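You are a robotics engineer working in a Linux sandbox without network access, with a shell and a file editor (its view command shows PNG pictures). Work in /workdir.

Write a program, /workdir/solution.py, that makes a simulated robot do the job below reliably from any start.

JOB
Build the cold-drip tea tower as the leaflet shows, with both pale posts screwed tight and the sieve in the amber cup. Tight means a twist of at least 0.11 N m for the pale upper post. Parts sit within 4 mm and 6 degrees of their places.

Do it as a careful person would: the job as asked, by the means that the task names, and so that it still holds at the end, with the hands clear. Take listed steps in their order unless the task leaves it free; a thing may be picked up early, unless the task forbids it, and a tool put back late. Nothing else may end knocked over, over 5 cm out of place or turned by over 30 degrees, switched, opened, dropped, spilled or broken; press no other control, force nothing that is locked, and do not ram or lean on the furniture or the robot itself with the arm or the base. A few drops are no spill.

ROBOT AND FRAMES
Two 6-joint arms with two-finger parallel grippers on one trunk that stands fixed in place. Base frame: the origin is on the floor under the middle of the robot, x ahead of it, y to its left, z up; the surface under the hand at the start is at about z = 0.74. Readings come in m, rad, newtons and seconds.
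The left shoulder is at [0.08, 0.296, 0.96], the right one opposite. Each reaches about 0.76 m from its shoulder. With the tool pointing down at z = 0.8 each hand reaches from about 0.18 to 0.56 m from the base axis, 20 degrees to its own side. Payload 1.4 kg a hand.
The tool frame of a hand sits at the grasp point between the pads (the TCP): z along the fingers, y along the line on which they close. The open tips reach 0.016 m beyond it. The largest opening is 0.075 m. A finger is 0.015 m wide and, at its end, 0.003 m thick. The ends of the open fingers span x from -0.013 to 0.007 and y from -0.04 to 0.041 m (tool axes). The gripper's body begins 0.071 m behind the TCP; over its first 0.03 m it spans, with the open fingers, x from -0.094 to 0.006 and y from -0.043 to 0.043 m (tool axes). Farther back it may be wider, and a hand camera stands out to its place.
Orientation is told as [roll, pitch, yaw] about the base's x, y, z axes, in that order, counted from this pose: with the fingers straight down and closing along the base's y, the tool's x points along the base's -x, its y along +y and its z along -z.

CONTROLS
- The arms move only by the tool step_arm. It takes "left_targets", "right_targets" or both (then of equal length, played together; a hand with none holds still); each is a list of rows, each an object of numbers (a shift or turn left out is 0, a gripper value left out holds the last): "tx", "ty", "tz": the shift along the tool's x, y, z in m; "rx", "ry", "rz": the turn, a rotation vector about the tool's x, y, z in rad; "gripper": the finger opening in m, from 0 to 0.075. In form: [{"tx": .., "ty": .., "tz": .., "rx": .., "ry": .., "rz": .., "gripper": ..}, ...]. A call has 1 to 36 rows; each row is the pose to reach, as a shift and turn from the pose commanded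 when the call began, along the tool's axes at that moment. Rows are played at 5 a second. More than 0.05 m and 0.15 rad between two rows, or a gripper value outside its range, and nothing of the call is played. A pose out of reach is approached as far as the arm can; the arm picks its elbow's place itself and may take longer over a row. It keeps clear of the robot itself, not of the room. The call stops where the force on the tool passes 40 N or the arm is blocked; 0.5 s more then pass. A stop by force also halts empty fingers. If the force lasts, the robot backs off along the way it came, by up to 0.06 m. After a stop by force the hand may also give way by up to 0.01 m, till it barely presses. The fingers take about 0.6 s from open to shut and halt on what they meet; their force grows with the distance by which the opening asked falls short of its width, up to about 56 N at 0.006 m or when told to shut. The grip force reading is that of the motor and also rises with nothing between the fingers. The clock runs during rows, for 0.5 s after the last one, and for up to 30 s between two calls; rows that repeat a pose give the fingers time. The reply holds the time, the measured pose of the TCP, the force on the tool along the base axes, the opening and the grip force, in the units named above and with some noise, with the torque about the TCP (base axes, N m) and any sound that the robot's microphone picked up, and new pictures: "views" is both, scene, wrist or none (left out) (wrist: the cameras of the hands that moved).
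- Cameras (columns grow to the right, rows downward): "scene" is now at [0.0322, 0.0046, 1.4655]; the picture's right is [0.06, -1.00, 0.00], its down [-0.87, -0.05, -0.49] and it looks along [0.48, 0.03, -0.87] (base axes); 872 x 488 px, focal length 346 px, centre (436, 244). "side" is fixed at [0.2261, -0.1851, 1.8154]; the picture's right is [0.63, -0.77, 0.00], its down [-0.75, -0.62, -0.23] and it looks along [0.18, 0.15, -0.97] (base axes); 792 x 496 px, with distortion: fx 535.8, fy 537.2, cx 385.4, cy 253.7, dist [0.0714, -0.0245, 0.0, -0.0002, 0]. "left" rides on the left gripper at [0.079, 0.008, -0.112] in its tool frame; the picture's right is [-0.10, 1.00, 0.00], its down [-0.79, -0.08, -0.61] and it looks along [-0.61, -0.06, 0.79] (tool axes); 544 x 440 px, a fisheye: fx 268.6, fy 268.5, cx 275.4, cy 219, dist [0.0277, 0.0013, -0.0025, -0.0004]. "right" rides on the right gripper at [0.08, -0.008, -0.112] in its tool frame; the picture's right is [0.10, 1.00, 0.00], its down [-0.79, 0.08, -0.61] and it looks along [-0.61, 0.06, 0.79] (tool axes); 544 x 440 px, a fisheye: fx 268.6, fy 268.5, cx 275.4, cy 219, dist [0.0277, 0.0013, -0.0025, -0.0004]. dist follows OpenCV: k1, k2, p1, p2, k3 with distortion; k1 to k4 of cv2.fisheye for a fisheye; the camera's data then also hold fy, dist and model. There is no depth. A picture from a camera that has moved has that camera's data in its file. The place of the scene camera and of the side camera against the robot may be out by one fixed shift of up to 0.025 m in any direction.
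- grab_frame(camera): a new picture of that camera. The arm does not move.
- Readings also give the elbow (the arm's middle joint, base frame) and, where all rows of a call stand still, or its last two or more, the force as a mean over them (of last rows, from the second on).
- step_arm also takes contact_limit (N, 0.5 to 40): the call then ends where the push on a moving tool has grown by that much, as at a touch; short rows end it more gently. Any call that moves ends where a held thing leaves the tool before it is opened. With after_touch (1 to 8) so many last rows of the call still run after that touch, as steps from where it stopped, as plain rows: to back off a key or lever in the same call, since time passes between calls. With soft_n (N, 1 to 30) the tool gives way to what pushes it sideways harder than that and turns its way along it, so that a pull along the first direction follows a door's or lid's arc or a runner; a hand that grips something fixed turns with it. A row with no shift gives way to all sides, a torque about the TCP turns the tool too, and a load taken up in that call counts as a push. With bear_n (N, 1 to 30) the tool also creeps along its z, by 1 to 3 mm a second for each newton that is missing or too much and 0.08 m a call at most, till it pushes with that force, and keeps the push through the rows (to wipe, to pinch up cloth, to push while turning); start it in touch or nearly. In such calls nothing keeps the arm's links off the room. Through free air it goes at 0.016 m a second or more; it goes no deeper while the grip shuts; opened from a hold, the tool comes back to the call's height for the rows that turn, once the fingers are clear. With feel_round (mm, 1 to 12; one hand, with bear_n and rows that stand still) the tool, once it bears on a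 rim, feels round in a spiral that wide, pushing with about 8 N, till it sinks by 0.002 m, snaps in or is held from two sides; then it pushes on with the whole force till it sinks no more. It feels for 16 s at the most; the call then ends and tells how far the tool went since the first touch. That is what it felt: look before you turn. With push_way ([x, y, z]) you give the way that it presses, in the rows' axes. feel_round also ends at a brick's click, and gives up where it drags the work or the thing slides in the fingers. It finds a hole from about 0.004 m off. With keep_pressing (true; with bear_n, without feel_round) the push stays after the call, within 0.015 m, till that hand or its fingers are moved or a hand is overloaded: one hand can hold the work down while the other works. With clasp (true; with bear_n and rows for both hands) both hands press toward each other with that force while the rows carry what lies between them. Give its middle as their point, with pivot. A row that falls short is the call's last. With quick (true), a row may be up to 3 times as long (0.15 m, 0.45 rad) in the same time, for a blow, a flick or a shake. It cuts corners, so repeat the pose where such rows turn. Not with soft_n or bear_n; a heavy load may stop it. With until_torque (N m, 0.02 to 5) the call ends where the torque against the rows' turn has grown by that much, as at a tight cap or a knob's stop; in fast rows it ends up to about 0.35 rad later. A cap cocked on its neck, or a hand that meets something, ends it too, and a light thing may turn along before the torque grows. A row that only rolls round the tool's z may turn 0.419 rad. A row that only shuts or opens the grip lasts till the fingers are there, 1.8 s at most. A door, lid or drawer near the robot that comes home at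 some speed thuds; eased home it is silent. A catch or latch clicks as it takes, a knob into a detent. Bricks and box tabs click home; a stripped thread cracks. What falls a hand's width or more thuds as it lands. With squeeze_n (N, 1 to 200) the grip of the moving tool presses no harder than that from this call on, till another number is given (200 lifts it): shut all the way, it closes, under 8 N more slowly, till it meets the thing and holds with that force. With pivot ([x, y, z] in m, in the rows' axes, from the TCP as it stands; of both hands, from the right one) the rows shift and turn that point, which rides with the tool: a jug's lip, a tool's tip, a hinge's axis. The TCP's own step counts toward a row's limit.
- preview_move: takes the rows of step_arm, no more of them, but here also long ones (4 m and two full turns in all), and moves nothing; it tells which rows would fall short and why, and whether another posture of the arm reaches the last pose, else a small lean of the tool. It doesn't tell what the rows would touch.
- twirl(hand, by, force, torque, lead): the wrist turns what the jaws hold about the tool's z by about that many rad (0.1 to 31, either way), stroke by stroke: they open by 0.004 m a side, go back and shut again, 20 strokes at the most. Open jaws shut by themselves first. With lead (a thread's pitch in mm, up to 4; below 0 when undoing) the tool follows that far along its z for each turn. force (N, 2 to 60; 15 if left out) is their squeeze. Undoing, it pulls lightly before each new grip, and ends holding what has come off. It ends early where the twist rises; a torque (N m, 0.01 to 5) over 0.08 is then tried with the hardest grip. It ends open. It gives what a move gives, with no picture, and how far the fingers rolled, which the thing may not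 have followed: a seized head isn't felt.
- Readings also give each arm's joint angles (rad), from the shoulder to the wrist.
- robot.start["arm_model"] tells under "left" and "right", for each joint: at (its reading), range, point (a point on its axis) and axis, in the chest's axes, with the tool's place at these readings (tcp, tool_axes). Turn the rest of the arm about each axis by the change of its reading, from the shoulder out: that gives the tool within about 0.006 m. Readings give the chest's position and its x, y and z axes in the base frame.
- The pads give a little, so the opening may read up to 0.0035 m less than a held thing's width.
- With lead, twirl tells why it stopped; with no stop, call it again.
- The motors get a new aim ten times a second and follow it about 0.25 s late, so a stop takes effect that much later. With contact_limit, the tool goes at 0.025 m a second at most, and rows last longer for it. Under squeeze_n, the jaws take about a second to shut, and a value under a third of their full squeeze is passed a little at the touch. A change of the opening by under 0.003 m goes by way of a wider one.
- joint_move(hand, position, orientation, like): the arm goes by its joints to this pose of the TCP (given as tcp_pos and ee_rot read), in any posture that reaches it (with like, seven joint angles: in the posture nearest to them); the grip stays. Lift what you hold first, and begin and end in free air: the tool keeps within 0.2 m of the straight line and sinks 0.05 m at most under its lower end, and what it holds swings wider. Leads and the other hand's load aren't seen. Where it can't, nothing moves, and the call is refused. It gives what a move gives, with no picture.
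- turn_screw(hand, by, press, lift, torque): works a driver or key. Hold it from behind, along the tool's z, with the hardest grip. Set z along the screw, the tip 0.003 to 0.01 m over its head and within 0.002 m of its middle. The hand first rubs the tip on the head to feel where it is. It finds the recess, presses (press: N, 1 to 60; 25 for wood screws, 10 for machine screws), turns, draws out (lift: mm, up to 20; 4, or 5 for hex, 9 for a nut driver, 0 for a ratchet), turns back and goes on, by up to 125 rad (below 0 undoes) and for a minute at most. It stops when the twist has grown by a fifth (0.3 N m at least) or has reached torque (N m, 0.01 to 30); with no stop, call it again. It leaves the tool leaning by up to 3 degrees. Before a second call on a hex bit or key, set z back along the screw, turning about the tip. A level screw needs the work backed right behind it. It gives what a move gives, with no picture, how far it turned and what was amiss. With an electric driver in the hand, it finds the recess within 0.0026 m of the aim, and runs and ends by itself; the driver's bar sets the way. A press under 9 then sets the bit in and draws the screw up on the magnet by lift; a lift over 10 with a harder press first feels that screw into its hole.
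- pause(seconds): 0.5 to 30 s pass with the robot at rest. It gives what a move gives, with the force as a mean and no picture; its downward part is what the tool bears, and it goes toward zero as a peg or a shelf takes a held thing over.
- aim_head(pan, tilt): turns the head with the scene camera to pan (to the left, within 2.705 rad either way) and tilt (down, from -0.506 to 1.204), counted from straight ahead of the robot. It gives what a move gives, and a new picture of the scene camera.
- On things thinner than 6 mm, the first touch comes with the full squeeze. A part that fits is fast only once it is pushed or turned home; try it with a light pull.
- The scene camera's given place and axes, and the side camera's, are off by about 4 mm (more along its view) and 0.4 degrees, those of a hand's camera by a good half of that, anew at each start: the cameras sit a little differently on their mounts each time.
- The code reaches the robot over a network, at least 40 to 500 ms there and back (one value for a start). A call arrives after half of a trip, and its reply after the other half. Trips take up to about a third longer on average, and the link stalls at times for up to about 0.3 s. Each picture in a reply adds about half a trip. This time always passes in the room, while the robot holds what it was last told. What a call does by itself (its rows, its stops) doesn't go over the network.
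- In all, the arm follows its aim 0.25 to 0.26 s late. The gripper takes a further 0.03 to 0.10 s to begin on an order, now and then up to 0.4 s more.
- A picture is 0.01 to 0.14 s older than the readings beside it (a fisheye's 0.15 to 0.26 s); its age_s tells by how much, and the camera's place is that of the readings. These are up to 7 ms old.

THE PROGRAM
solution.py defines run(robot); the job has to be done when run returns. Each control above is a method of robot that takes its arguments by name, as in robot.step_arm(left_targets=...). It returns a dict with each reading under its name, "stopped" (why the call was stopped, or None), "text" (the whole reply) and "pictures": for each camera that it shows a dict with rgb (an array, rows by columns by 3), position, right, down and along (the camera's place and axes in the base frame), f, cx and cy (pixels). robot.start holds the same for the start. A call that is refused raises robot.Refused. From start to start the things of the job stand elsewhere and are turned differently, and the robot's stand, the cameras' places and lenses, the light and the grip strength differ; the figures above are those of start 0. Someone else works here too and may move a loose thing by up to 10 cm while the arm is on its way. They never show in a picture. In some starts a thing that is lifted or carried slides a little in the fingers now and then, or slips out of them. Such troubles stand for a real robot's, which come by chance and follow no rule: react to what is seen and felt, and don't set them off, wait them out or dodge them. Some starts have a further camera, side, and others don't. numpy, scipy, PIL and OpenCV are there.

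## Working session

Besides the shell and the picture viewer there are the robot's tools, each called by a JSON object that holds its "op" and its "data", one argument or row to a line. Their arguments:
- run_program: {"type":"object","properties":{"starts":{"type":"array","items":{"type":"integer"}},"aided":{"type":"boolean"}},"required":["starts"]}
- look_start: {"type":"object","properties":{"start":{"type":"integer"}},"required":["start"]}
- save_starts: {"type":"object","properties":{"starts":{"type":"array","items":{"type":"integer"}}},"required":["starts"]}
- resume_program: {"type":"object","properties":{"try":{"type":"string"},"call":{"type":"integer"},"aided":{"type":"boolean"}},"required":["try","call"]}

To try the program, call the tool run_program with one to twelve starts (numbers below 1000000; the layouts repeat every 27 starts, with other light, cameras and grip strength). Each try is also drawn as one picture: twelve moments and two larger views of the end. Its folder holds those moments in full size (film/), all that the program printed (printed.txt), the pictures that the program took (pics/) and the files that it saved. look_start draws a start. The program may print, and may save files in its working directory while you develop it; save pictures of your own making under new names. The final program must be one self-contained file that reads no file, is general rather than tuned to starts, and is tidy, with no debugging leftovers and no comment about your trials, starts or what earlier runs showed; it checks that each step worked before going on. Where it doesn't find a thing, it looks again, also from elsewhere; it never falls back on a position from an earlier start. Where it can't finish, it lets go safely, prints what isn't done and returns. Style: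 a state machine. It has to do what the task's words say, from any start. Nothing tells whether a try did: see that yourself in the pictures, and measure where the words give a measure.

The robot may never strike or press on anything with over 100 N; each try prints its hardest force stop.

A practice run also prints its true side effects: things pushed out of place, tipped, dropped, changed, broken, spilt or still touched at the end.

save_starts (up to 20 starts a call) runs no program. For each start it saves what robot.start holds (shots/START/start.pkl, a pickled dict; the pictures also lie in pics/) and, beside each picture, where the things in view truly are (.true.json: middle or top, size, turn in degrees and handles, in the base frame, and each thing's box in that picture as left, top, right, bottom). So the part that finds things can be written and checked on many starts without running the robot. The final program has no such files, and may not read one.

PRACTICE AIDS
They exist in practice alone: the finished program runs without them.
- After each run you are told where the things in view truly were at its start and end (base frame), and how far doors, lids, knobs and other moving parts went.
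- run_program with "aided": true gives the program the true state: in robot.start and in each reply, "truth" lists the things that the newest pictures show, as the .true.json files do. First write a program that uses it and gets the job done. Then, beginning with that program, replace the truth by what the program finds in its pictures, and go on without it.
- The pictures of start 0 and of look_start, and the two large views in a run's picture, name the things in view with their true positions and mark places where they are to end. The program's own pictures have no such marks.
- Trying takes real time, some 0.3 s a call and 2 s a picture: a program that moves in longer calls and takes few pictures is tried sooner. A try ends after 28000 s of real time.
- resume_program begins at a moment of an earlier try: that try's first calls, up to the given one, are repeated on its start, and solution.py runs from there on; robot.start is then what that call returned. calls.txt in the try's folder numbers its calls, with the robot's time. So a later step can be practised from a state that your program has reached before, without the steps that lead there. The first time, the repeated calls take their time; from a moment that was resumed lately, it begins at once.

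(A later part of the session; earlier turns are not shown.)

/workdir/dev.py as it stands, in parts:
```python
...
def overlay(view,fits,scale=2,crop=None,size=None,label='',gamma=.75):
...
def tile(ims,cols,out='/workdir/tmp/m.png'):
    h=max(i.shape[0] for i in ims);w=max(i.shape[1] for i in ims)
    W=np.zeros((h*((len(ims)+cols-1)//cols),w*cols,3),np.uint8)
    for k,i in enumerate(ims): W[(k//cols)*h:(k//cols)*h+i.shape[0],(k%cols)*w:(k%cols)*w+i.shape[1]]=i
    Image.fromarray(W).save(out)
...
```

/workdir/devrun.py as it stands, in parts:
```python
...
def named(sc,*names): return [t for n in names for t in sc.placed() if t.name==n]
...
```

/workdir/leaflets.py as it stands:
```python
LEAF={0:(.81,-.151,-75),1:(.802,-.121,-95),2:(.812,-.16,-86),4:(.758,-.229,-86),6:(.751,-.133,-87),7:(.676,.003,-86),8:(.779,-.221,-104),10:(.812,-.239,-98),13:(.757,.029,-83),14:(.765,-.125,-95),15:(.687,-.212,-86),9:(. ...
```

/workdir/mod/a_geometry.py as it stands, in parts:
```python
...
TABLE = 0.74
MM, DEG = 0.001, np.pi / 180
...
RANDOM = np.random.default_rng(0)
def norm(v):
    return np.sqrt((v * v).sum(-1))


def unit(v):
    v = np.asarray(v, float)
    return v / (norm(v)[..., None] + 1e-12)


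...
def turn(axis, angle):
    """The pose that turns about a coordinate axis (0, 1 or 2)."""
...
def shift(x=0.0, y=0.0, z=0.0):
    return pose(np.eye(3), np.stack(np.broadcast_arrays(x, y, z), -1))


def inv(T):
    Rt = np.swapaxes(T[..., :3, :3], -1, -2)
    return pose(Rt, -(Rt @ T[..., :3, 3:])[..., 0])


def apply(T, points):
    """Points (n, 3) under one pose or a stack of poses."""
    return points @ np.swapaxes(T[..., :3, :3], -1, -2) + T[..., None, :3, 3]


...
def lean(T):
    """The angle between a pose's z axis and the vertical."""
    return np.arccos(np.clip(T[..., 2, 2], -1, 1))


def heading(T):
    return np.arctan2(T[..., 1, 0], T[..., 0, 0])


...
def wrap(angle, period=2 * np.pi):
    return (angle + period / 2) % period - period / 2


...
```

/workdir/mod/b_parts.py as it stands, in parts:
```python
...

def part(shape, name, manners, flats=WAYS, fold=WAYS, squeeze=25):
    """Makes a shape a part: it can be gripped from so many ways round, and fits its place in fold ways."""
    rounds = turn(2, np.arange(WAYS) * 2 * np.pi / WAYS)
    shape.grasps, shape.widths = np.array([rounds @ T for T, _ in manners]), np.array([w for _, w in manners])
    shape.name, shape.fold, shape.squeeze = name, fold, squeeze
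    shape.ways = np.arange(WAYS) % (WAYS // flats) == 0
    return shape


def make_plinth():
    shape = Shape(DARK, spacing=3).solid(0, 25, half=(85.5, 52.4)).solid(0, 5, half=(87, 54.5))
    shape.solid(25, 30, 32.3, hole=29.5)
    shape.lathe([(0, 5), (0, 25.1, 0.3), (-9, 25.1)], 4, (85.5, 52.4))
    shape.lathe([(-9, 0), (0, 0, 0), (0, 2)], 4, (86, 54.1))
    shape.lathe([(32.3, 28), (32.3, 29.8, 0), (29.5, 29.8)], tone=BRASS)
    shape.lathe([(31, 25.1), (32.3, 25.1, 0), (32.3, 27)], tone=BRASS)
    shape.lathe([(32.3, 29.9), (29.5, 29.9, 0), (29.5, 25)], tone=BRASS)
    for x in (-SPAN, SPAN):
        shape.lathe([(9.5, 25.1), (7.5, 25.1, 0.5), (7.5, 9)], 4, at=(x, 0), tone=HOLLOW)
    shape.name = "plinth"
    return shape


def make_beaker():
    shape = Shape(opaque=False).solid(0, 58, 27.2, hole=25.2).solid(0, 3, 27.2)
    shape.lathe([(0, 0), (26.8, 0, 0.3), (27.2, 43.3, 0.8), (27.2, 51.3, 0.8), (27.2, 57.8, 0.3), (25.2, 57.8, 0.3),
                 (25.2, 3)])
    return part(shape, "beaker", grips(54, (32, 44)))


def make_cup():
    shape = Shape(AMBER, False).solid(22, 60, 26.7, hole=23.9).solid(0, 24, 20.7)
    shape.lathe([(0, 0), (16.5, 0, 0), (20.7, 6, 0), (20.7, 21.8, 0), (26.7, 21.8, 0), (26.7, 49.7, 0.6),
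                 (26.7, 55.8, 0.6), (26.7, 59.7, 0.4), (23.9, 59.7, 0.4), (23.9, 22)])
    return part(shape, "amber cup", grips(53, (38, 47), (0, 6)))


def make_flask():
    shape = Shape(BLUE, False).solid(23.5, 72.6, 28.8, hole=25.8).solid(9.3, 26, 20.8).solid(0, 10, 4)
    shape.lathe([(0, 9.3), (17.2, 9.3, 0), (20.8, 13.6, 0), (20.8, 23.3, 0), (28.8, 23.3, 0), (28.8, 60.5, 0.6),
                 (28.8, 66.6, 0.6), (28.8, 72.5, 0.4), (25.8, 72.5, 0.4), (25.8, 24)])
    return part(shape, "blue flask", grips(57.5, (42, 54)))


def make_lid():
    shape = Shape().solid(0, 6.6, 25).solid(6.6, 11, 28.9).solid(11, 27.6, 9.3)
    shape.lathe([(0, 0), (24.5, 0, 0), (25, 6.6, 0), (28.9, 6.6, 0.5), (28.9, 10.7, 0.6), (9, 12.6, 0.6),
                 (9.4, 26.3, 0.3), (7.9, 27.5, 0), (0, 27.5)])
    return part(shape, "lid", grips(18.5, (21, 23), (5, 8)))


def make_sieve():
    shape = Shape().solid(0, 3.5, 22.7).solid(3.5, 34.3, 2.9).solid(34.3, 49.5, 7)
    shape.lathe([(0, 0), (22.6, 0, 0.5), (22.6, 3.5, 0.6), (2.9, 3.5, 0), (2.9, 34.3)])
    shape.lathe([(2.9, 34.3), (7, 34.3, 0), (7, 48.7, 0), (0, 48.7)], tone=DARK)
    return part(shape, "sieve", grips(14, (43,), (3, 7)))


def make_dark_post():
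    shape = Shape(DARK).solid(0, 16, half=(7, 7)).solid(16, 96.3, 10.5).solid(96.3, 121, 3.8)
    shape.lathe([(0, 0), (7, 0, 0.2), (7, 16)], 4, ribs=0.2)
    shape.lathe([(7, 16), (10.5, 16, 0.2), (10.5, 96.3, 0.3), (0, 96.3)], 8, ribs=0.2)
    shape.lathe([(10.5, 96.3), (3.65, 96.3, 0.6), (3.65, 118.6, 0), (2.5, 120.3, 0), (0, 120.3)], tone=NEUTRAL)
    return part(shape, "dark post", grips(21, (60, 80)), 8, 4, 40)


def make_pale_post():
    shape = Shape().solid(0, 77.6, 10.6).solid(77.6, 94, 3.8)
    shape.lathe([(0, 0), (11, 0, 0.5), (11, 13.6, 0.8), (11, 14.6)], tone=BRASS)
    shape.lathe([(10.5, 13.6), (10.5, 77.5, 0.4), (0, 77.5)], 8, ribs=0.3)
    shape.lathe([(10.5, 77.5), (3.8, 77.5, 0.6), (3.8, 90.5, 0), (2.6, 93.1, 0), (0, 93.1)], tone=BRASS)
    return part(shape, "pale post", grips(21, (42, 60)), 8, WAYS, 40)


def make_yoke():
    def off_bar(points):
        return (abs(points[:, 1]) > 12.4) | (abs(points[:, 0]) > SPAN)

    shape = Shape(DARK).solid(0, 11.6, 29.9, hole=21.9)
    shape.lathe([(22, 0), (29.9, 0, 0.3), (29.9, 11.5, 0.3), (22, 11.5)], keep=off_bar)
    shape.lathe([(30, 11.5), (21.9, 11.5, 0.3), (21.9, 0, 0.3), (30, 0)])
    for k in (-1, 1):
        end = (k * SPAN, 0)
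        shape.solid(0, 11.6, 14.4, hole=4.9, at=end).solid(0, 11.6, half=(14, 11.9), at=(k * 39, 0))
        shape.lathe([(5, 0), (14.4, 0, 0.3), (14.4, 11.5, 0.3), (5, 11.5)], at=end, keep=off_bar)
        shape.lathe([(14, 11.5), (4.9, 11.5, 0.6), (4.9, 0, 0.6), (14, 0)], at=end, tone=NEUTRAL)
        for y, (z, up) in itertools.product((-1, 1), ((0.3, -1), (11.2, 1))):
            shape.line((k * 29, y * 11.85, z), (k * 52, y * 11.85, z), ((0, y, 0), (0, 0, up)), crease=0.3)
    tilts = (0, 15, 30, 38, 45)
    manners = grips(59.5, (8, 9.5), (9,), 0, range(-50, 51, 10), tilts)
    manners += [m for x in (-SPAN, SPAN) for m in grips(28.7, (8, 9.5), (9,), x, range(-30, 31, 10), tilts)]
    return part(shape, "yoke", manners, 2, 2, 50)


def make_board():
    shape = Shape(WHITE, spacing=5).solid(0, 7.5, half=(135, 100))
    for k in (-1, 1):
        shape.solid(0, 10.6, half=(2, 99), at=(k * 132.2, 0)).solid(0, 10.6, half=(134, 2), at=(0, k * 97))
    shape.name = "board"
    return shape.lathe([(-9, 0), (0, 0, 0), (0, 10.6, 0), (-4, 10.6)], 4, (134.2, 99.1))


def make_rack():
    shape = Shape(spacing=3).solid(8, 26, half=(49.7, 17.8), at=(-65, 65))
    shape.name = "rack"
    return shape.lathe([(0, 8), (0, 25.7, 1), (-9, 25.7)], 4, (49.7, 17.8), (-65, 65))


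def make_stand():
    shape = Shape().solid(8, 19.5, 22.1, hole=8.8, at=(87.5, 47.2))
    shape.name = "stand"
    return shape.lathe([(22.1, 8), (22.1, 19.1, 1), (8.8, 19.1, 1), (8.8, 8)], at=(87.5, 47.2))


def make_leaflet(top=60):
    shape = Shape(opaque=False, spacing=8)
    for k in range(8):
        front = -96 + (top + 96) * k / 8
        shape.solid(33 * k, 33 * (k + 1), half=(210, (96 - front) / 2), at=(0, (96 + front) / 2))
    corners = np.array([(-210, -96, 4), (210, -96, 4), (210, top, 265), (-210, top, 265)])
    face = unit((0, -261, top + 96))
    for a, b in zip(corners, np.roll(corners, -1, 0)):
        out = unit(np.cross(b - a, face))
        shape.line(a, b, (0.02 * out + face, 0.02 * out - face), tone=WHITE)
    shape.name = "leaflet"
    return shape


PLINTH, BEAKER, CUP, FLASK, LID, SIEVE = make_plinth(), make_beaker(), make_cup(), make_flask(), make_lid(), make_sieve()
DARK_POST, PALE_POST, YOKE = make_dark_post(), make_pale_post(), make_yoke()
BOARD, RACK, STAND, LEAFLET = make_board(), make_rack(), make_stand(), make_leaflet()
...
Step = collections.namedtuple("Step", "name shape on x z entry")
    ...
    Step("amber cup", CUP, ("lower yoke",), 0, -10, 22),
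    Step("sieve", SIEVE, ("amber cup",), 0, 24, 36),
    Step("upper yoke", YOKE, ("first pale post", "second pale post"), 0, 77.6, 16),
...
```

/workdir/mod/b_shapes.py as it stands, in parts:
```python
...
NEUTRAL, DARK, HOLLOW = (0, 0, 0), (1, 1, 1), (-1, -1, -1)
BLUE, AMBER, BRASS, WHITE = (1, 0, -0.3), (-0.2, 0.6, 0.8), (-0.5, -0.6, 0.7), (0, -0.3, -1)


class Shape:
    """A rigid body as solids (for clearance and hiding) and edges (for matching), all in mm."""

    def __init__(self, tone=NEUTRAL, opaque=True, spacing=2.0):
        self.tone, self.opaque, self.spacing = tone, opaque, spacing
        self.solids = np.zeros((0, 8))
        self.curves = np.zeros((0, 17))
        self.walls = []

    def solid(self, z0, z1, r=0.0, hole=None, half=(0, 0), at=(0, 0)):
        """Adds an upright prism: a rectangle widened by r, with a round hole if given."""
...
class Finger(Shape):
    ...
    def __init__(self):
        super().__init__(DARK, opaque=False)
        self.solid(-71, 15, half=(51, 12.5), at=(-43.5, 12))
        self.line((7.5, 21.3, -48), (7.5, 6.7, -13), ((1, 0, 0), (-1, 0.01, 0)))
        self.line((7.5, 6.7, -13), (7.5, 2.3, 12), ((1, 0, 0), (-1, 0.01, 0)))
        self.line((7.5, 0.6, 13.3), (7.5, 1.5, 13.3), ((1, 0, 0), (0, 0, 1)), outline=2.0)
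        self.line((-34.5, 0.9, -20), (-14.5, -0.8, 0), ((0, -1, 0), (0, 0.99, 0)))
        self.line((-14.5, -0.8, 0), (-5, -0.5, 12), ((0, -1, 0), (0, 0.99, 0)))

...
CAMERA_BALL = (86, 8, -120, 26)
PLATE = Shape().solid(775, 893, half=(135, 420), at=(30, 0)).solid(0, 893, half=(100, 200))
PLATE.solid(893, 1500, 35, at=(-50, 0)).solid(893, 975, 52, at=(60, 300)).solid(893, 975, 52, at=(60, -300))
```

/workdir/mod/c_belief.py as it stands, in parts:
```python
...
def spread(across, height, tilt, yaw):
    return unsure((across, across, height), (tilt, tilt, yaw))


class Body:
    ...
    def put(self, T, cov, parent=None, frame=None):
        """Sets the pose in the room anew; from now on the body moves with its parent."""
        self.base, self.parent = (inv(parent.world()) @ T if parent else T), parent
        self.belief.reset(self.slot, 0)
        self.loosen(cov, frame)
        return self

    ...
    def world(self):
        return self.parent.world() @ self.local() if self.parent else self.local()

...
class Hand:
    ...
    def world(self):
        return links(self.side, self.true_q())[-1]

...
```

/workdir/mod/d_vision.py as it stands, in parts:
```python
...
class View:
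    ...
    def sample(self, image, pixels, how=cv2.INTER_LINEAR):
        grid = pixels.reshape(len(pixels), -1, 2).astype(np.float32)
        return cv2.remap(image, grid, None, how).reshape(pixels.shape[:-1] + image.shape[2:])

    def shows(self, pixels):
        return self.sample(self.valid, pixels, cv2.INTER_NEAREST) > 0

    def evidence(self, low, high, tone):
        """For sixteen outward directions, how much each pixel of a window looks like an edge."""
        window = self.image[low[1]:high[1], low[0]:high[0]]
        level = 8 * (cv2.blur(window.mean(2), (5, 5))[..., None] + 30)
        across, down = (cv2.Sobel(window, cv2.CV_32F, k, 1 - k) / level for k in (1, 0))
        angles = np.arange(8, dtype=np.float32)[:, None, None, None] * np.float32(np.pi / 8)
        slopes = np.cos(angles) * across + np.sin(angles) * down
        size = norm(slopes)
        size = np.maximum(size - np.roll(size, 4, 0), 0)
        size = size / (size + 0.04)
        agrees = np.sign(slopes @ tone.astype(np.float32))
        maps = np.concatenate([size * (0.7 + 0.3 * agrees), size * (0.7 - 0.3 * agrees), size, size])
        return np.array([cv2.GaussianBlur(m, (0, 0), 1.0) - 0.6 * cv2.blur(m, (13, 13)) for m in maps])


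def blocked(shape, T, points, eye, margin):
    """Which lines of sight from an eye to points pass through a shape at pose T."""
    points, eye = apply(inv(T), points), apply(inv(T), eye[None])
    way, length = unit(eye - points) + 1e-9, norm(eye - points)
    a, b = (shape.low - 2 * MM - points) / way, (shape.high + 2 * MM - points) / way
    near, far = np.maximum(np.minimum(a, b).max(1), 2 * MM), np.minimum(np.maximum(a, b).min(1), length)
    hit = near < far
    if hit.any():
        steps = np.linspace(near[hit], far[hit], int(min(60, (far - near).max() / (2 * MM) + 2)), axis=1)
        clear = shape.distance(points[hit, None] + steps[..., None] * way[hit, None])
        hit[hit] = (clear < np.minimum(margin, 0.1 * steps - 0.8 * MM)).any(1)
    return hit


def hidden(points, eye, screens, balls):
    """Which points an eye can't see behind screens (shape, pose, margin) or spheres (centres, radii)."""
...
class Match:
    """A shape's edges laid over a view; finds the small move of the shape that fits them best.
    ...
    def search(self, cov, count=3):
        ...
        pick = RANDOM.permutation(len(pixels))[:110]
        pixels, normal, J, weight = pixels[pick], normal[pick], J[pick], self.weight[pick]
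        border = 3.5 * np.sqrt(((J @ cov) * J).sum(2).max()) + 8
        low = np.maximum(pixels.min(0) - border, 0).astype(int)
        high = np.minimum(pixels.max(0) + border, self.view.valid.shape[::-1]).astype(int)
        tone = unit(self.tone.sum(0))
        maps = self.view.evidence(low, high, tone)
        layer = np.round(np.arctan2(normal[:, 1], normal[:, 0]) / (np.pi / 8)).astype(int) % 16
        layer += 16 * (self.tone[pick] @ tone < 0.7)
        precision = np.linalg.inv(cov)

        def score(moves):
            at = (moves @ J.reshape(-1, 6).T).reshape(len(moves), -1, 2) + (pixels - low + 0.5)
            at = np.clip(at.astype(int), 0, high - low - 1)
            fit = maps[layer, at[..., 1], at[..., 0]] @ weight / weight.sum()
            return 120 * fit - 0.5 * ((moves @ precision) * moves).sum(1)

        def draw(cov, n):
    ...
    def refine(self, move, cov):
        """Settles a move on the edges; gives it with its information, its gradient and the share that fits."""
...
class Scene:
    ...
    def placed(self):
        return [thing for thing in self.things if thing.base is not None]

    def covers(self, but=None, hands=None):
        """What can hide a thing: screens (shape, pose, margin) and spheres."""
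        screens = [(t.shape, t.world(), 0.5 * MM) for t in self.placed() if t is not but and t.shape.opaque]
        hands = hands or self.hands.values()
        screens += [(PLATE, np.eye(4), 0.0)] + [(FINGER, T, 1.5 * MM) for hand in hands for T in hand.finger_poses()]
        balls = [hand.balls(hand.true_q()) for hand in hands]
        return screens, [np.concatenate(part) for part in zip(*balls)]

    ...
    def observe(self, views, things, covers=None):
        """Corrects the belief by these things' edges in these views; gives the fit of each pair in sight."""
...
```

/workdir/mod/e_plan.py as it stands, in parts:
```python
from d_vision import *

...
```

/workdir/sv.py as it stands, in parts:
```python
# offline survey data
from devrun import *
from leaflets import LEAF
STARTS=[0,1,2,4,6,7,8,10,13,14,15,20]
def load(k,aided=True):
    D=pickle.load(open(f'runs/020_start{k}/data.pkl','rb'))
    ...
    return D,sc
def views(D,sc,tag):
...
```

View /workdir/tmp/m.png

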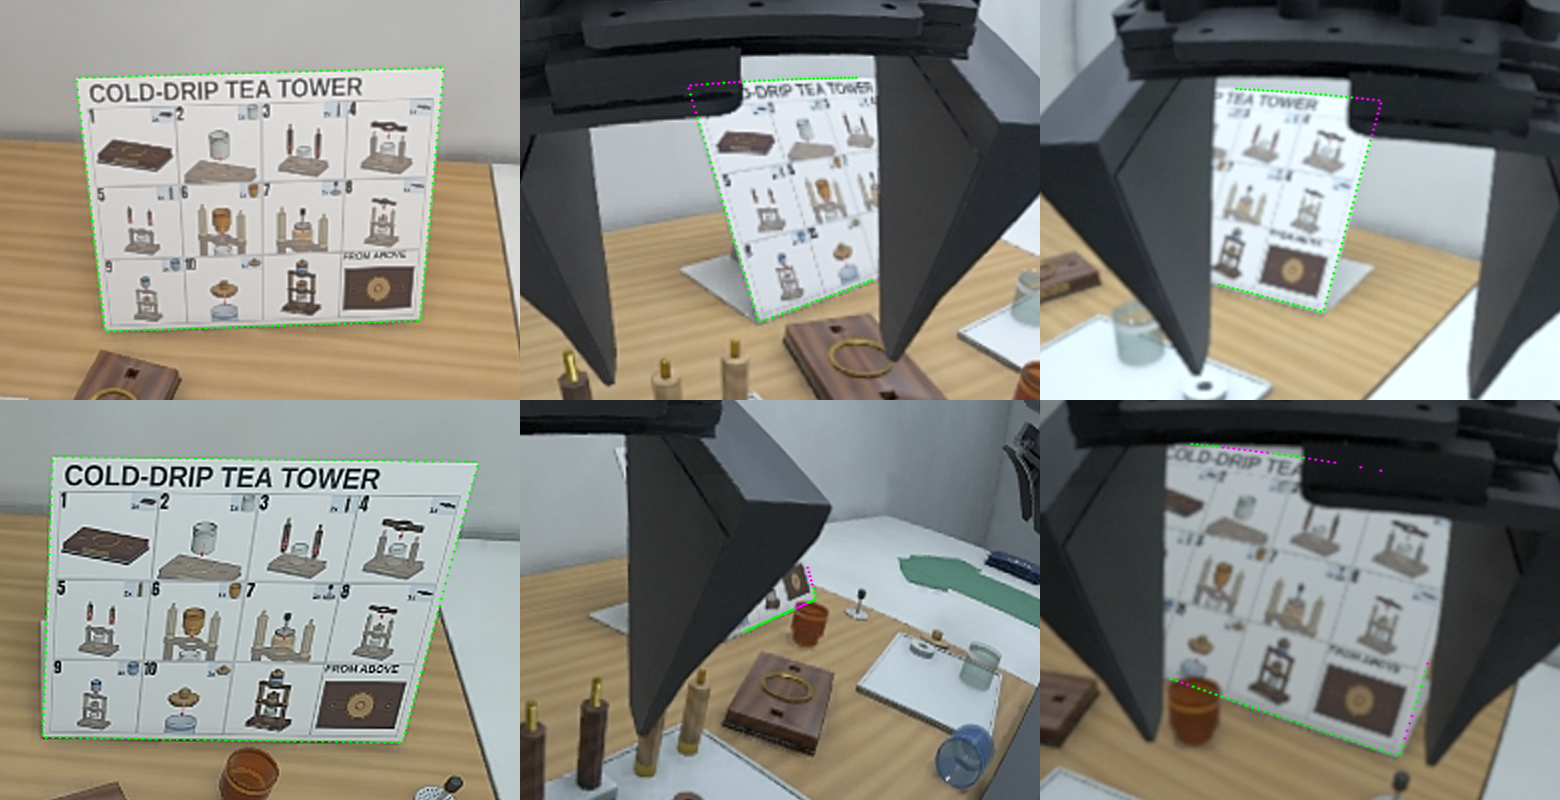

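```bash
cd /workdir; python3 - <<'E'
p='mod/b_shapes.py'; s=open(p).read()
s=s.replace('''BLUE, AMBER, BRASS, WHITE = (1, 0, -0.3), (-0.2, 0.6, 0.8), (-0.5, -0.6, 0.7), (0, -0.3, -1)
''','''BLUE, AMBER, BRASS, WHITE = (1, 0, -0.3), (-0.2, 0.6, 0.8), (-0.5, -0.6, 0.7), (0, -0.3, -1)
# Colours against the table's, as logarithms of brightness, red to green and blue to green; then their tolerances.
COLOURS = {
    "walnut": (-0.65, 0.05, 0.21, 0.5, 0.09, 0.1),
    "maple": (-0.1, 0.0, 0.02, 0.4, 0.06, 0.08),
    "amber": (-0.8, 0.42, -0.3, 0.45, 0.2, 0.25),
    "blue": (-0.4, -0.57, 0.72, 0.4, 0.17, 0.2),
    "glass": (0.1, -0.22, 0.28, 0.25, 0.1, 0.11),
    "white": (0.45, -0.25, 0.39, 0.25, 0.06, 0.07),
    "black": (-0.8, -0.22, 0.37, 0.45, 0.1, 0.12),
}
''')
s=s.replace('''    def __init__(self, tone=NEUTRAL, opaque=True, spacing=2.0):
        self.tone, self.opaque, self.spacing = tone, opaque, spacing
        self.solids = np.zeros((0, 8))
        self.curves = np.zeros((0, 17))
        self.walls = []
''','''    def __init__(self, name, tone=NEUTRAL, opaque=True, spacing=2.0, tilts=(0,)):
        """tilts lists how the body may lean when it is at rest, in degrees."""
        self.name, self.tone, self.opaque, self.spacing = name, tone, opaque, spacing
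        self.tilts, self.fold = np.array(tilts) * DEG, 1
        self.solids = np.zeros((0, 8))
        self.curves = np.zeros((0, 17))
        self.walls, self.marks = [], []

    def paint(self, colour, xs, ys, zs):
        """Adds a grid of points that show in a colour; the last colour is that of the outline."""
        self.marks.append((colour, np.array(list(itertools.product(xs, ys, zs))) * MM))
        return self
''')
s=s.replace('''super().__init__(DARK, opaque=False)''','''super().__init__("finger", DARK, opaque=False)''')
s=s.replace('''PLATE = Shape().solid(775''','''PLATE = Shape("robot").solid(775''')
open(p,'w').write(s)
p='mod/b_parts.py'; s=open(p).read()
s=s.replace('''def part(shape, name, manners,''','''def part(shape, manners,''').replace('''    shape.name, shape.fold, shape.squeeze = name, fold, squeeze''','''    shape.fold, shape.squeeze = fold, squeeze''')
s=s.replace('''Shape(DARK, spacing=3).solid(0, 25,''','''Shape("plinth", DARK, spacing=3).solid(0, 25,''').replace('''    shape.name = "plinth"
    return shape''','''    return shape.paint("walnut", (-76, -45, -15, 15, 45, 76), (-43, -17, 17, 43), [25])''')
s=s.replace('''Shape(opaque=False).solid(0, 58,''','''Shape("beaker", opaque=False, tilts=(0, 90)).solid(0, 58,''').replace('''    return part(shape, "beaker", grips''','''    shape.paint("glass", (-14, 14), (-14, 14), (12, 28, 44))
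    return part(shape, grips''')
s=s.replace('''Shape(AMBER, False)''','''Shape("amber cup", AMBER, False, tilts=(0, 90, 78))''').replace('''    return part(shape, "amber cup", grips''','''    shape.paint("amber", (-12, 12), (-12, 12), (12, 30, 48))
    return part(shape, grips''')
s=s.replace('''Shape(BLUE, False).solid(23.5, 72.6, 28.8, hole=25.8).solid(9.3, 26, 20.8).solid(0, 10, 4)
''','''Shape("blue flask", BLUE, False, tilts=(0, 90, 70, 50, 30))
    shape.solid(23.5, 72.6, 28.8, hole=25.8).solid(9.3, 26, 20.8).solid(0, 10, 4)
''').replace('''    return part(shape, "blue flask", grips''','''    shape.paint("blue", (-13, 13), (-13, 13), (20, 40, 60))
    return part(shape, grips''')
s=s.replace('''Shape().solid(0, 6.6, 25)''','''Shape("lid", tilts=(0, 142, 180)).solid(0, 6.6, 25)''').replace('''    return part(shape, "lid", grips''','''    shape.paint("maple", (-15, 0, 15), (-15, 0, 15), [10])
    return part(shape, grips''')
s=s.replace('''Shape().solid(0, 3.5, 22.7)''','''Shape("sieve", tilts=(0, 109)).solid(0, 3.5, 22.7)''').replace('''    return part(shape, "sieve", grips''','''    shape.paint("black", (-2, 2), (-2, 2), (39, 45)).paint("white", (-12, 12), (-12, 12), [2])
    return part(shape, grips''')
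s=s.replace('''Shape(DARK).solid(0, 16, half=(7, 7)).solid(16, 96.3, 10.5).solid(96.3, 121, 3.8)
''','''Shape("dark post", DARK, tilts=(0, 90)).solid(0, 16, half=(7, 7))
    shape.solid(16, 96.3, 10.5).solid(96.3, 121, 3.8)
''').replace('''    return part(shape, "dark post", grips''','''    shape.paint("walnut", (-4, 4), (-4, 4), (28, 48, 68, 88))
    return part(shape, grips''')
s=s.replace('''Shape().solid(0, 77.6, 10.6)''','''Shape("pale post", tilts=(0, 90)).solid(0, 77.6, 10.6)''').replace('''    return part(shape, "pale post", grips''','''    shape.paint("maple", (-4, 4), (-4, 4), (24, 46, 68))
    return part(shape, grips''')
s=s.replace('''Shape(DARK).solid(0, 11.6, 29.9''','''Shape("yoke", DARK).solid(0, 11.6, 29.9''').replace('''    return part(shape, "yoke", manners''','''    shape.paint("walnut", (-70, -52, -42, -32, 32, 42, 52, 70), (-7, 7), [9]).paint("walnut", (-9, 9), (-24, 24), [9])
    return part(shape, manners''')
s=s.replace('''Shape(WHITE, spacing=5)''','''Shape("board", WHITE, spacing=5)''').replace('''    shape.name = "board"
''','''    shape.paint("white", (-122, -60, 0, 60, 122), (-87, -30, 30, 87), [8])
''')
s=s.replace('''Shape(spacing=3).solid(8, 26''','''Shape("rack", spacing=3).solid(8, 26''').replace('''    shape.name = "rack"
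''','').replace('''Shape().solid(8, 19.5''','''Shape("stand").solid(8, 19.5''').replace('''    shape.name = "stand"
''','')
s=s.replace('''def make_leaflet(top=60):
    shape = Shape(opaque=False, spacing=8)''','''def make_leaflet(top=53):
    shape = Shape("leaflet", opaque=False, spacing=8)''').replace('''    shape.name = "leaflet"
    return shape''','''    for colour, xs, z in (("walnut", (118, 132, 180, 194), 22), ("walnut", (118, 132, 180, 194), 50),
                          ("white", (-200, -112, -8, 95), 15), ("white", (-200, -112, -8, 95, 200), 110),
                          ("white", (130, 165, 200), 250)):
        shape.paint(colour, xs, [-96 + (top + 96) * z / 265], [z])
    return shape''')
s=s.replace('''Step("sieve", SIEVE, ("amber cup",), 0, 24, 36)''','''Step("sieve", SIEVE, ("amber cup",), 0, 26.3, 34)''')
open(p,'w').write(s)
p='mod/d_vision.py'; s=open(p).read()
old=s[s.index("    def evidence(self, low, high, tone):"):s.index("def blocked(")]
new='''    def evidence(self, low, high, tone=None):
        """How much each pixel of a window looks like an edge.

        There is one map for each of eight directions, then sixteen more for outlines of a tone, if one is given.
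        """
        window = self.image[low[1]:high[1], low[0]:high[0]]
        level = 8 * (cv2.blur(window.mean(2), (5, 5))[..., None] + 30)
        across, down = (cv2.Sobel(window, cv2.CV_32F, k, 1 - k) / level for k in (1, 0))
        ways = [(np.cos(angle), np.sin(angle)) for angle in np.arange(8, dtype=np.float32) * np.float32(np.pi / 8)]
        size = np.array([norm(c * across + s * down) for c, s in ways])
        size = np.maximum(size - np.roll(size, 4, 0), 0)
        maps = list(size / (size + 0.04))
        if tone is not None:
            agrees = [np.sign((c * across + s * down) @ tone.astype(np.float32)) for c, s in ways]
            maps += [m * (0.7 + k * a) for k in (0.3, -0.3) for m, a in zip(maps[:8], agrees)]
        return np.array([cv2.GaussianBlur(m, (0, 0), 1.0) - 0.6 * cv2.blur(m, (13, 13)) for m in maps])


'''
s=s.replace(old,new)
s=s.replace('''        layer += 16 * (self.tone[pick] @ tone < 0.7)
''','''        layer = np.where(self.tone[pick] @ tone < 0.7, layer % 8, layer + 8)
''')
s=s.replace('''        return self.sample(self.valid, pixels, cv2.INTER_NEAREST) > 0
''','''        return self.sample(self.valid, pixels, cv2.INTER_NEAREST) > 0
''')
s=s.replace('''        grid = pixels.reshape(len(pixels), -1, 2).astype(np.float32)
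        return cv2.remap(image, grid, None, how).reshape(pixels.shape[:-1] + image.shape[2:])
''','''        grid = np.clip(pixels, -9, 9999).reshape(len(pixels), -1, 2).astype(np.float32)
        return cv2.remap(image, grid, None, how).reshape(pixels.shape[:-1] + image.shape[2:])
''')
open(p,'w').write(s)
E
cat > mod/d_search.py <<'E'
from d_vision import *

# ---------------------------------------------------------------- finding things anywhere on the table

GROUND = np.stack(np.meshgrid(np.arange(0.1, 0.95, 0.003), np.arange(-0.62, 0.85, 0.003), TABLE + 0.012), -1)[:, :, 0]


@functools.cache
def templates(shape):
    """A shape's edge points (point, tangent, outward way) by the azimuth and elevation of the eye."""
    table = np.zeros((1 if len(shape.tilts) > 1 else 18, 15, 48, 9), np.float32)
    for i, j in np.ndindex(table.shape[:2]):
        eye = shape.middle + (turn(2, i * 20 * DEG) @ turn(1, (j + 0.5) * 12 * DEG))[:3, 2] * 0.6
        rows = shape.edges(eye)
        if shape.opaque:
            rows = rows[~blocked(shape, np.eye(4), rows[:, :3], eye, -0.4 * MM)]
        weights = np.cumsum(rows[:, 12])
        table[i, j] = rows[np.searchsorted(weights, (np.arange(48) + 0.5) / 48 * weights[-1]), :9]
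    table[..., 6:] = unit(table[..., 6:])
    return table


def lowest(shape, T):
    """How far below its origin a shape reaches, turned as these poses are."""
    points = np.vstack([shape.curves[::3, :3], np.zeros(3)])
    return -(T[..., 2, :3] @ points.T).min(-1)


class Search:
    """Looks through one view for shapes at rest on the table, by their colours and their edges."""

    def __init__(self, scene, view):
        self.scene, self.view, self.camera = scene, view, view.camera.world()
        self.edges = view.evidence((0, 0), view.valid.shape[::-1]) * view.valid
        self.busy = cv2.GaussianBlur(np.maximum(self.edges.max(0) - 0.1, 0), (0, 0), 4)
        logs = np.log(view.image + 6)
        colour = np.dstack([logs.mean(2), logs[..., 0] - logs[..., 1], logs[..., 2] - logs[..., 1]])
        pixels = view.pixels(apply(inv(self.camera), GROUND))
        shown = view.shows(pixels)
        self.ground, self.pixels = GROUND[shown], np.round(pixels[shown]).astype(int)
        below = colour[self.pixels[:, 1], self.pixels[:, 0]]
        wood = below[(below[:, 0] > 3.6) & (below[:, 1] > 0.05) & (below[:, 1] - below[:, 2] > 0.3)]
        self.colour = colour - (np.median(wood, 0) if len(wood) > 200 else colour.mean((0, 1)))
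        self.likeness = functools.cache(self.likeness)

    def likeness(self, name):
        """How much each pixel looks like a named colour."""
        mean, tolerance = np.reshape(np.float32(COLOURS[name]), (2, 3))
        return cv2.GaussianBlur(np.exp(-0.5 * norm((self.colour - mean) / tolerance) ** 2), (0, 0), 1) * self.view.valid

    def seeds(self, shape, count=24000):
        """Random poses (x, y, yaw, index of the tilt) that put a mark of the shape on a pixel of its colour."""
        colour, marks = shape.marks[0]
        weight = (self.likeness(colour) * (self.busy + 0.005))[self.pixels[:, 1], self.pixels[:, 0]] + 1e-12
        points = self.ground[RANDOM.choice(len(weight), count // 4, p=weight / weight.sum(dtype=float))]
        screens, balls = self.scene.covers()
        screens = [s for s in screens if s[0] not in (BOARD, RACK)]
        screens += [(t.shape, t.world(), 4 * MM) for t in self.scene.placed()
                    if len(t.shape.marks) and t.shape is not BOARD or t.shape is shape]
        eye = self.camera[:3, 3]
        points = points - 10 * MM * unit(eye - points)
        points = points[~hidden(points, eye, screens, balls)]
        if not len(points):
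            return np.zeros((0, 4))
        rays = points[RANDOM.integers(len(points), size=count)] - eye
        tilts = RANDOM.integers(len(shape.tilts), size=count) * (RANDOM.random(count) < 0.7)
        seeds = np.c_[np.zeros((count, 2)), RANDOM.uniform(-np.pi, np.pi, count), tilts]
        T = self.poses(shape, seeds)
        marks = (T[:, :3, :3] @ marks[RANDOM.integers(len(marks), size=count), :, None])[..., 0] + T[:, :3, 3]
        seeds[:, :2] = (eye + rays * (marks[:, 2:] - eye[2]) / rays[:, 2:] - marks)[:, :2]
        return seeds

    @staticmethod
    def poses(shape, seeds):
        leaning = turn(0, shape.tilts) @ shift(*-shape.middle)
        heights = lowest(shape, leaning) - leaning[:, 2, 3]
        k = seeds[:, 3].astype(int)
        return shift(seeds[:, 0], seeds[:, 1], TABLE + 4 * MM + heights[k]) @ turn(2, seeds[:, 2]) @ leaning[k]

    def painted(self, shape, T):
        """How well the marks of a shape at these poses have their colours."""
        C = np.float32(inv(self.camera) @ T)
        return np.mean([self.view.sample(self.likeness(colour), self.view.pixels(apply(C, np.float32(points)))).mean(1)
                        for colour, points in shape.marks], 0)

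    def score(self, shape, T):
        view, table = self.view, templates(shape)
        eye = unit(apply(inv(T), self.camera[None, :3, 3])[:, 0] - shape.middle)
        azimuth, elevation = np.arctan2(eye[:, 1], eye[:, 0]), np.arccos(eye[:, 2])
        C = np.float32(inv(self.camera) @ (T @ turn(2, azimuth) if len(table) == 1 else T))
        rows = table[np.round(azimuth / (20 * DEG)).astype(int) % len(table), (elevation / (12.01 * DEG)).astype(int)]
        points = apply(C, rows[..., :3])
        pixels = view.pixels(points)
        along, out = (view.pixels(points + 1e-3 * rows[..., k:k + 3] @ np.swapaxes(C[:, :3, :3], 1, 2)) - pixels
                      for k in (3, 6))
        layer = np.round(np.arctan2(along[..., 0], -along[..., 1]) / (np.pi / 8)).astype(int) % 8
        at = np.clip(np.round(pixels), 0, np.array(view.valid.shape[::-1]) - 1).astype(int)
        around = view.sample(self.likeness(shape.marks[-1][0]), pixels + 4 * unit(out)).mean(1)
        edges = self.edges[layer, at[..., 1], at[..., 0]].mean(1)
        return 3 * edges + self.painted(shape, T) - 0.3 * around - 0.08 * (lean(T) > 0.1)

    def candidates(self, shape, count=3):
        """The likeliest poses of a shape, best first."""
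        seeds = self.seeds(shape)
        if not len(seeds):
            return []
        rough = self.painted(shape, self.poses(shape, seeds)) + RANDOM.uniform(0, 0.4, len(seeds))
        seeds = seeds[np.argsort(-rough)[:6000]]
        for step in np.array([8, 5, 3, 2, 1.2, 0]) * MM * (1 + shape.radius / 0.2) / 1.3:
            seeds = seeds[np.argsort(-self.score(shape, self.poses(shape, seeds)))]
            cells = np.round(seeds / [0.012, 0.012, 0.5, 1]) * [1, 1, 0, 1]
            cells[:, 2] = np.round(seeds[:, 2] / 0.4) * ((seeds[:, 3] > 0) | (len(shape.tilts) == 1))
            seeds = seeds[np.sort(np.unique(cells, axis=0, return_index=True)[1])[:int(30 + step / MM * 12)]]
            if step:
                copies = np.repeat(seeds, 14, 0)
                seeds = np.vstack([seeds, copies + RANDOM.normal(size=copies.shape) * step * [1, 1, 1 / shape.radius, 0]])
        chosen = []
        for T in self.poses(shape, seeds):
            if len(chosen) < count and not any(alike(shape, T, other) for other in chosen):
                chosen.append(T)
        return chosen


def alike(shape, A, B):
    """Whether two poses of a shape are about the same."""
    return norm(apply(A, shape.middle[None]) - apply(B, shape.middle[None]))[0] < 0.02 and A[:3, 2] @ B[:3, 2] > 0.9
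E
sed -i 's/from d_vision import/from d_search import/' mod/e_plan.py
cat > an13.py <<'E'
from sv import *
from d_search import *
ORDER=[PLINTH,BOARD,LEAFLET,FLASK,CUP,YOKE,DARK_POST,PALE_POST,BEAKER,SIEVE,LID]
res=collections.defaultdict(list); tm=0
for k in STARTS[:int(sys.argv[1])]:
    D,sc=load(k); V=views(D,sc,0); sc.observe(V,named(sc,'plinth','board','yoke')); things=sc.placed(); true={t:t.world() for t in things}
    for v in V:
        for t in things: t.base=None; t.parent=None
        S=Search(sc,v)
        for sh in ORDER:
            for t in [t for t in things if t.shape is sh][:1]:
                t0=time.time(); C=S.candidates(sh); tm+=time.time()-t0; sco=S.score(sh,np.array(C)) if C else []
                mid=lambda T:apply(T,sh.middle[None])[0]
                ok=[any(norm(mid(T)-mid(true[u]))<.022 and (T[:3,2]@true[u][:3,2]>.9 or lean(true[u])>.3) and (len(sh.tilts)>1 or abs(wrap(heading(T)-heading(true[u]),np.pi))<.1) for u in things if u.shape is sh) for T in C]
                res[sh.name,v.camera.name].append((ok.index(True) if any(ok) else -1,max([s for s,o in zip(sco,ok) if o],default=np.nan),max([s for s,o in zip(sco,ok) if not o],default=np.nan)))
            for t in things:
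                if t.shape is sh: t.put(true[t],spread(1,1,1,1))
print(tm)
for key,r in sorted(res.items(),key=lambda x:x[0][1]!='scene'):
    r=np.array(r); print('%-11s %-5s'%key,''.join('-' if i<0 else str(int(i)) for i in r[:,0]),'true %.2f %.2f'%(np.nanmin(r[:,1]),np.nanmedian(r[:,1])),'false %.2f %.2f'%(np.nanmedian(r[:,2]),np.nanmax(r[:,2])))
E
OMP_NUM_THREADS=1 python3 -W ignore an13.py 12
```

```text
99.40600776672363
plinth      scene 000000000000 true 1.71 1.81 false 1.10 1.12
board       scene 000000000000 true 1.97 2.10 false 1.53 1.78
leaflet     scene 00000000000- true 1.76 1.85 false 1.16 1.90
blue flask  scene 000000001000 true 1.41 1.83 false 1.72 1.95
amber cup   scene 000000000000 true 1.33 1.99 false 1.77 2.08
yoke        scene 000000000000 true 1.88 2.00 false 1.02 1.02
dark post   scene 000000000000 true 1.64 1.93 false 1.60 1.75
pale post   scene --0-0---00-0 true 1.83 1.86 false 1.38 1.52
beaker      scene 000000000000 true 1.37 1.67 false 1.28 1.43
sieve       scene 000002000000 true 1.21 2.00 false 1.48 1.86
lid         scene ------------ true nan nan false 1.46 1.65
plinth      left  000000-0000- true 0.98 1.67 false 1.00 1.16
board       left  000000200001 true 1.65 1.88 false 1.65 1.81
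leaflet     left  ------------ true nan nan false 1.50 1.80
blue flask  left  2------0100- true 1.57 1.79 false 1.86 2.05
amber cup   left  2---002-0-2- true 1.72 1.79 false 1.77 2.24
yoke        left  000000000000 true 1.48 1.99 false 1.15 1.15
dark post   left  100000000000 true 1.73 1.80 false 1.62 1.79
pale post   left  000-0--000-0 true 1.73 1.84 false 1.45 1.80
beaker      left  --101--0010- true 1.33 1.39 false 1.34 1.49
sieve       left  ----00--0-0- true 1.34 1.88 false 1.43 1.68
lid         left  ------------ true nan nan false 1.60 1.81
plinth      right -000000-000- true 1.18 1.62 false 1.16 1.24
board       right 010000000000 true 1.71 1.84 false 1.52 1.84
leaflet     right -0----0----- true 1.21 1.34 false 1.22 1.62
blue flask  right 000-20001002 true 1.53 1.76 false 1.67 2.01
amber cup   right 00100000--10 true 1.76 1.93 false 1.86 2.03
yoke        right 000000000000 true 1.42 1.58 false 1.18 1.24
dark post   right -------2---- true 1.34 1.34 false 1.44 1.60
pale post   right -----------0 true 1.50 1.50 false 1.47 1.59
beaker      right 2--02000---- true 1.27 1.46 false 1.49 1.56
sieve       right 000000000000 true 1.63 1.80 false 1.22 1.38
lid         right ------------ true nan nan false 1.51 1.62
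```

```bash
cd /workdir; cat > an14.py <<'E'
from sv import *
from d_search import *
ims=[]
for a in sys.argv[1:]:
    k,vi,nm=a.split(','); D,sc=load(int(k)); V=views(D,sc,0); sc.observe(V,named(sc,'plinth','board','yoke')); v=V[int(vi)]
    ts=named(sc,nm); sh=ts[0].shape; T0=ts[0].world()
    for t in ts: t.base=None
    S=Search(sc,v); C=S.candidates(sh)
    for T in [T0]+C:
        m=Match(v,sh,T,[],(np.zeros((0,3)),np.zeros(0)))
        if not m.usable: ims.append(np.zeros((9,9,3),np.uint8)); continue
        f=m.refine(np.zeros(6),spread(.1,.1,.1,.1)); ims.append(overlay(v,[f],3,size=(66,66),label='%.2f p%.2f q%.2f t%d'%(S.score(sh,T[None])[0],S.painted(sh,T[None])[0],f.quality,lean(T)/DEG)))
tile(ims,8)
E
OMP_NUM_THREADS=1 python3 -W ignore an14.py 0,0,lid 2,0,lid "0,0,pale post" "1,0,pale post" "13,0,blue flask" "7,0,sieve" "1,1,amber cup" "1,1,blue flask"
```

```text
(no output)
```

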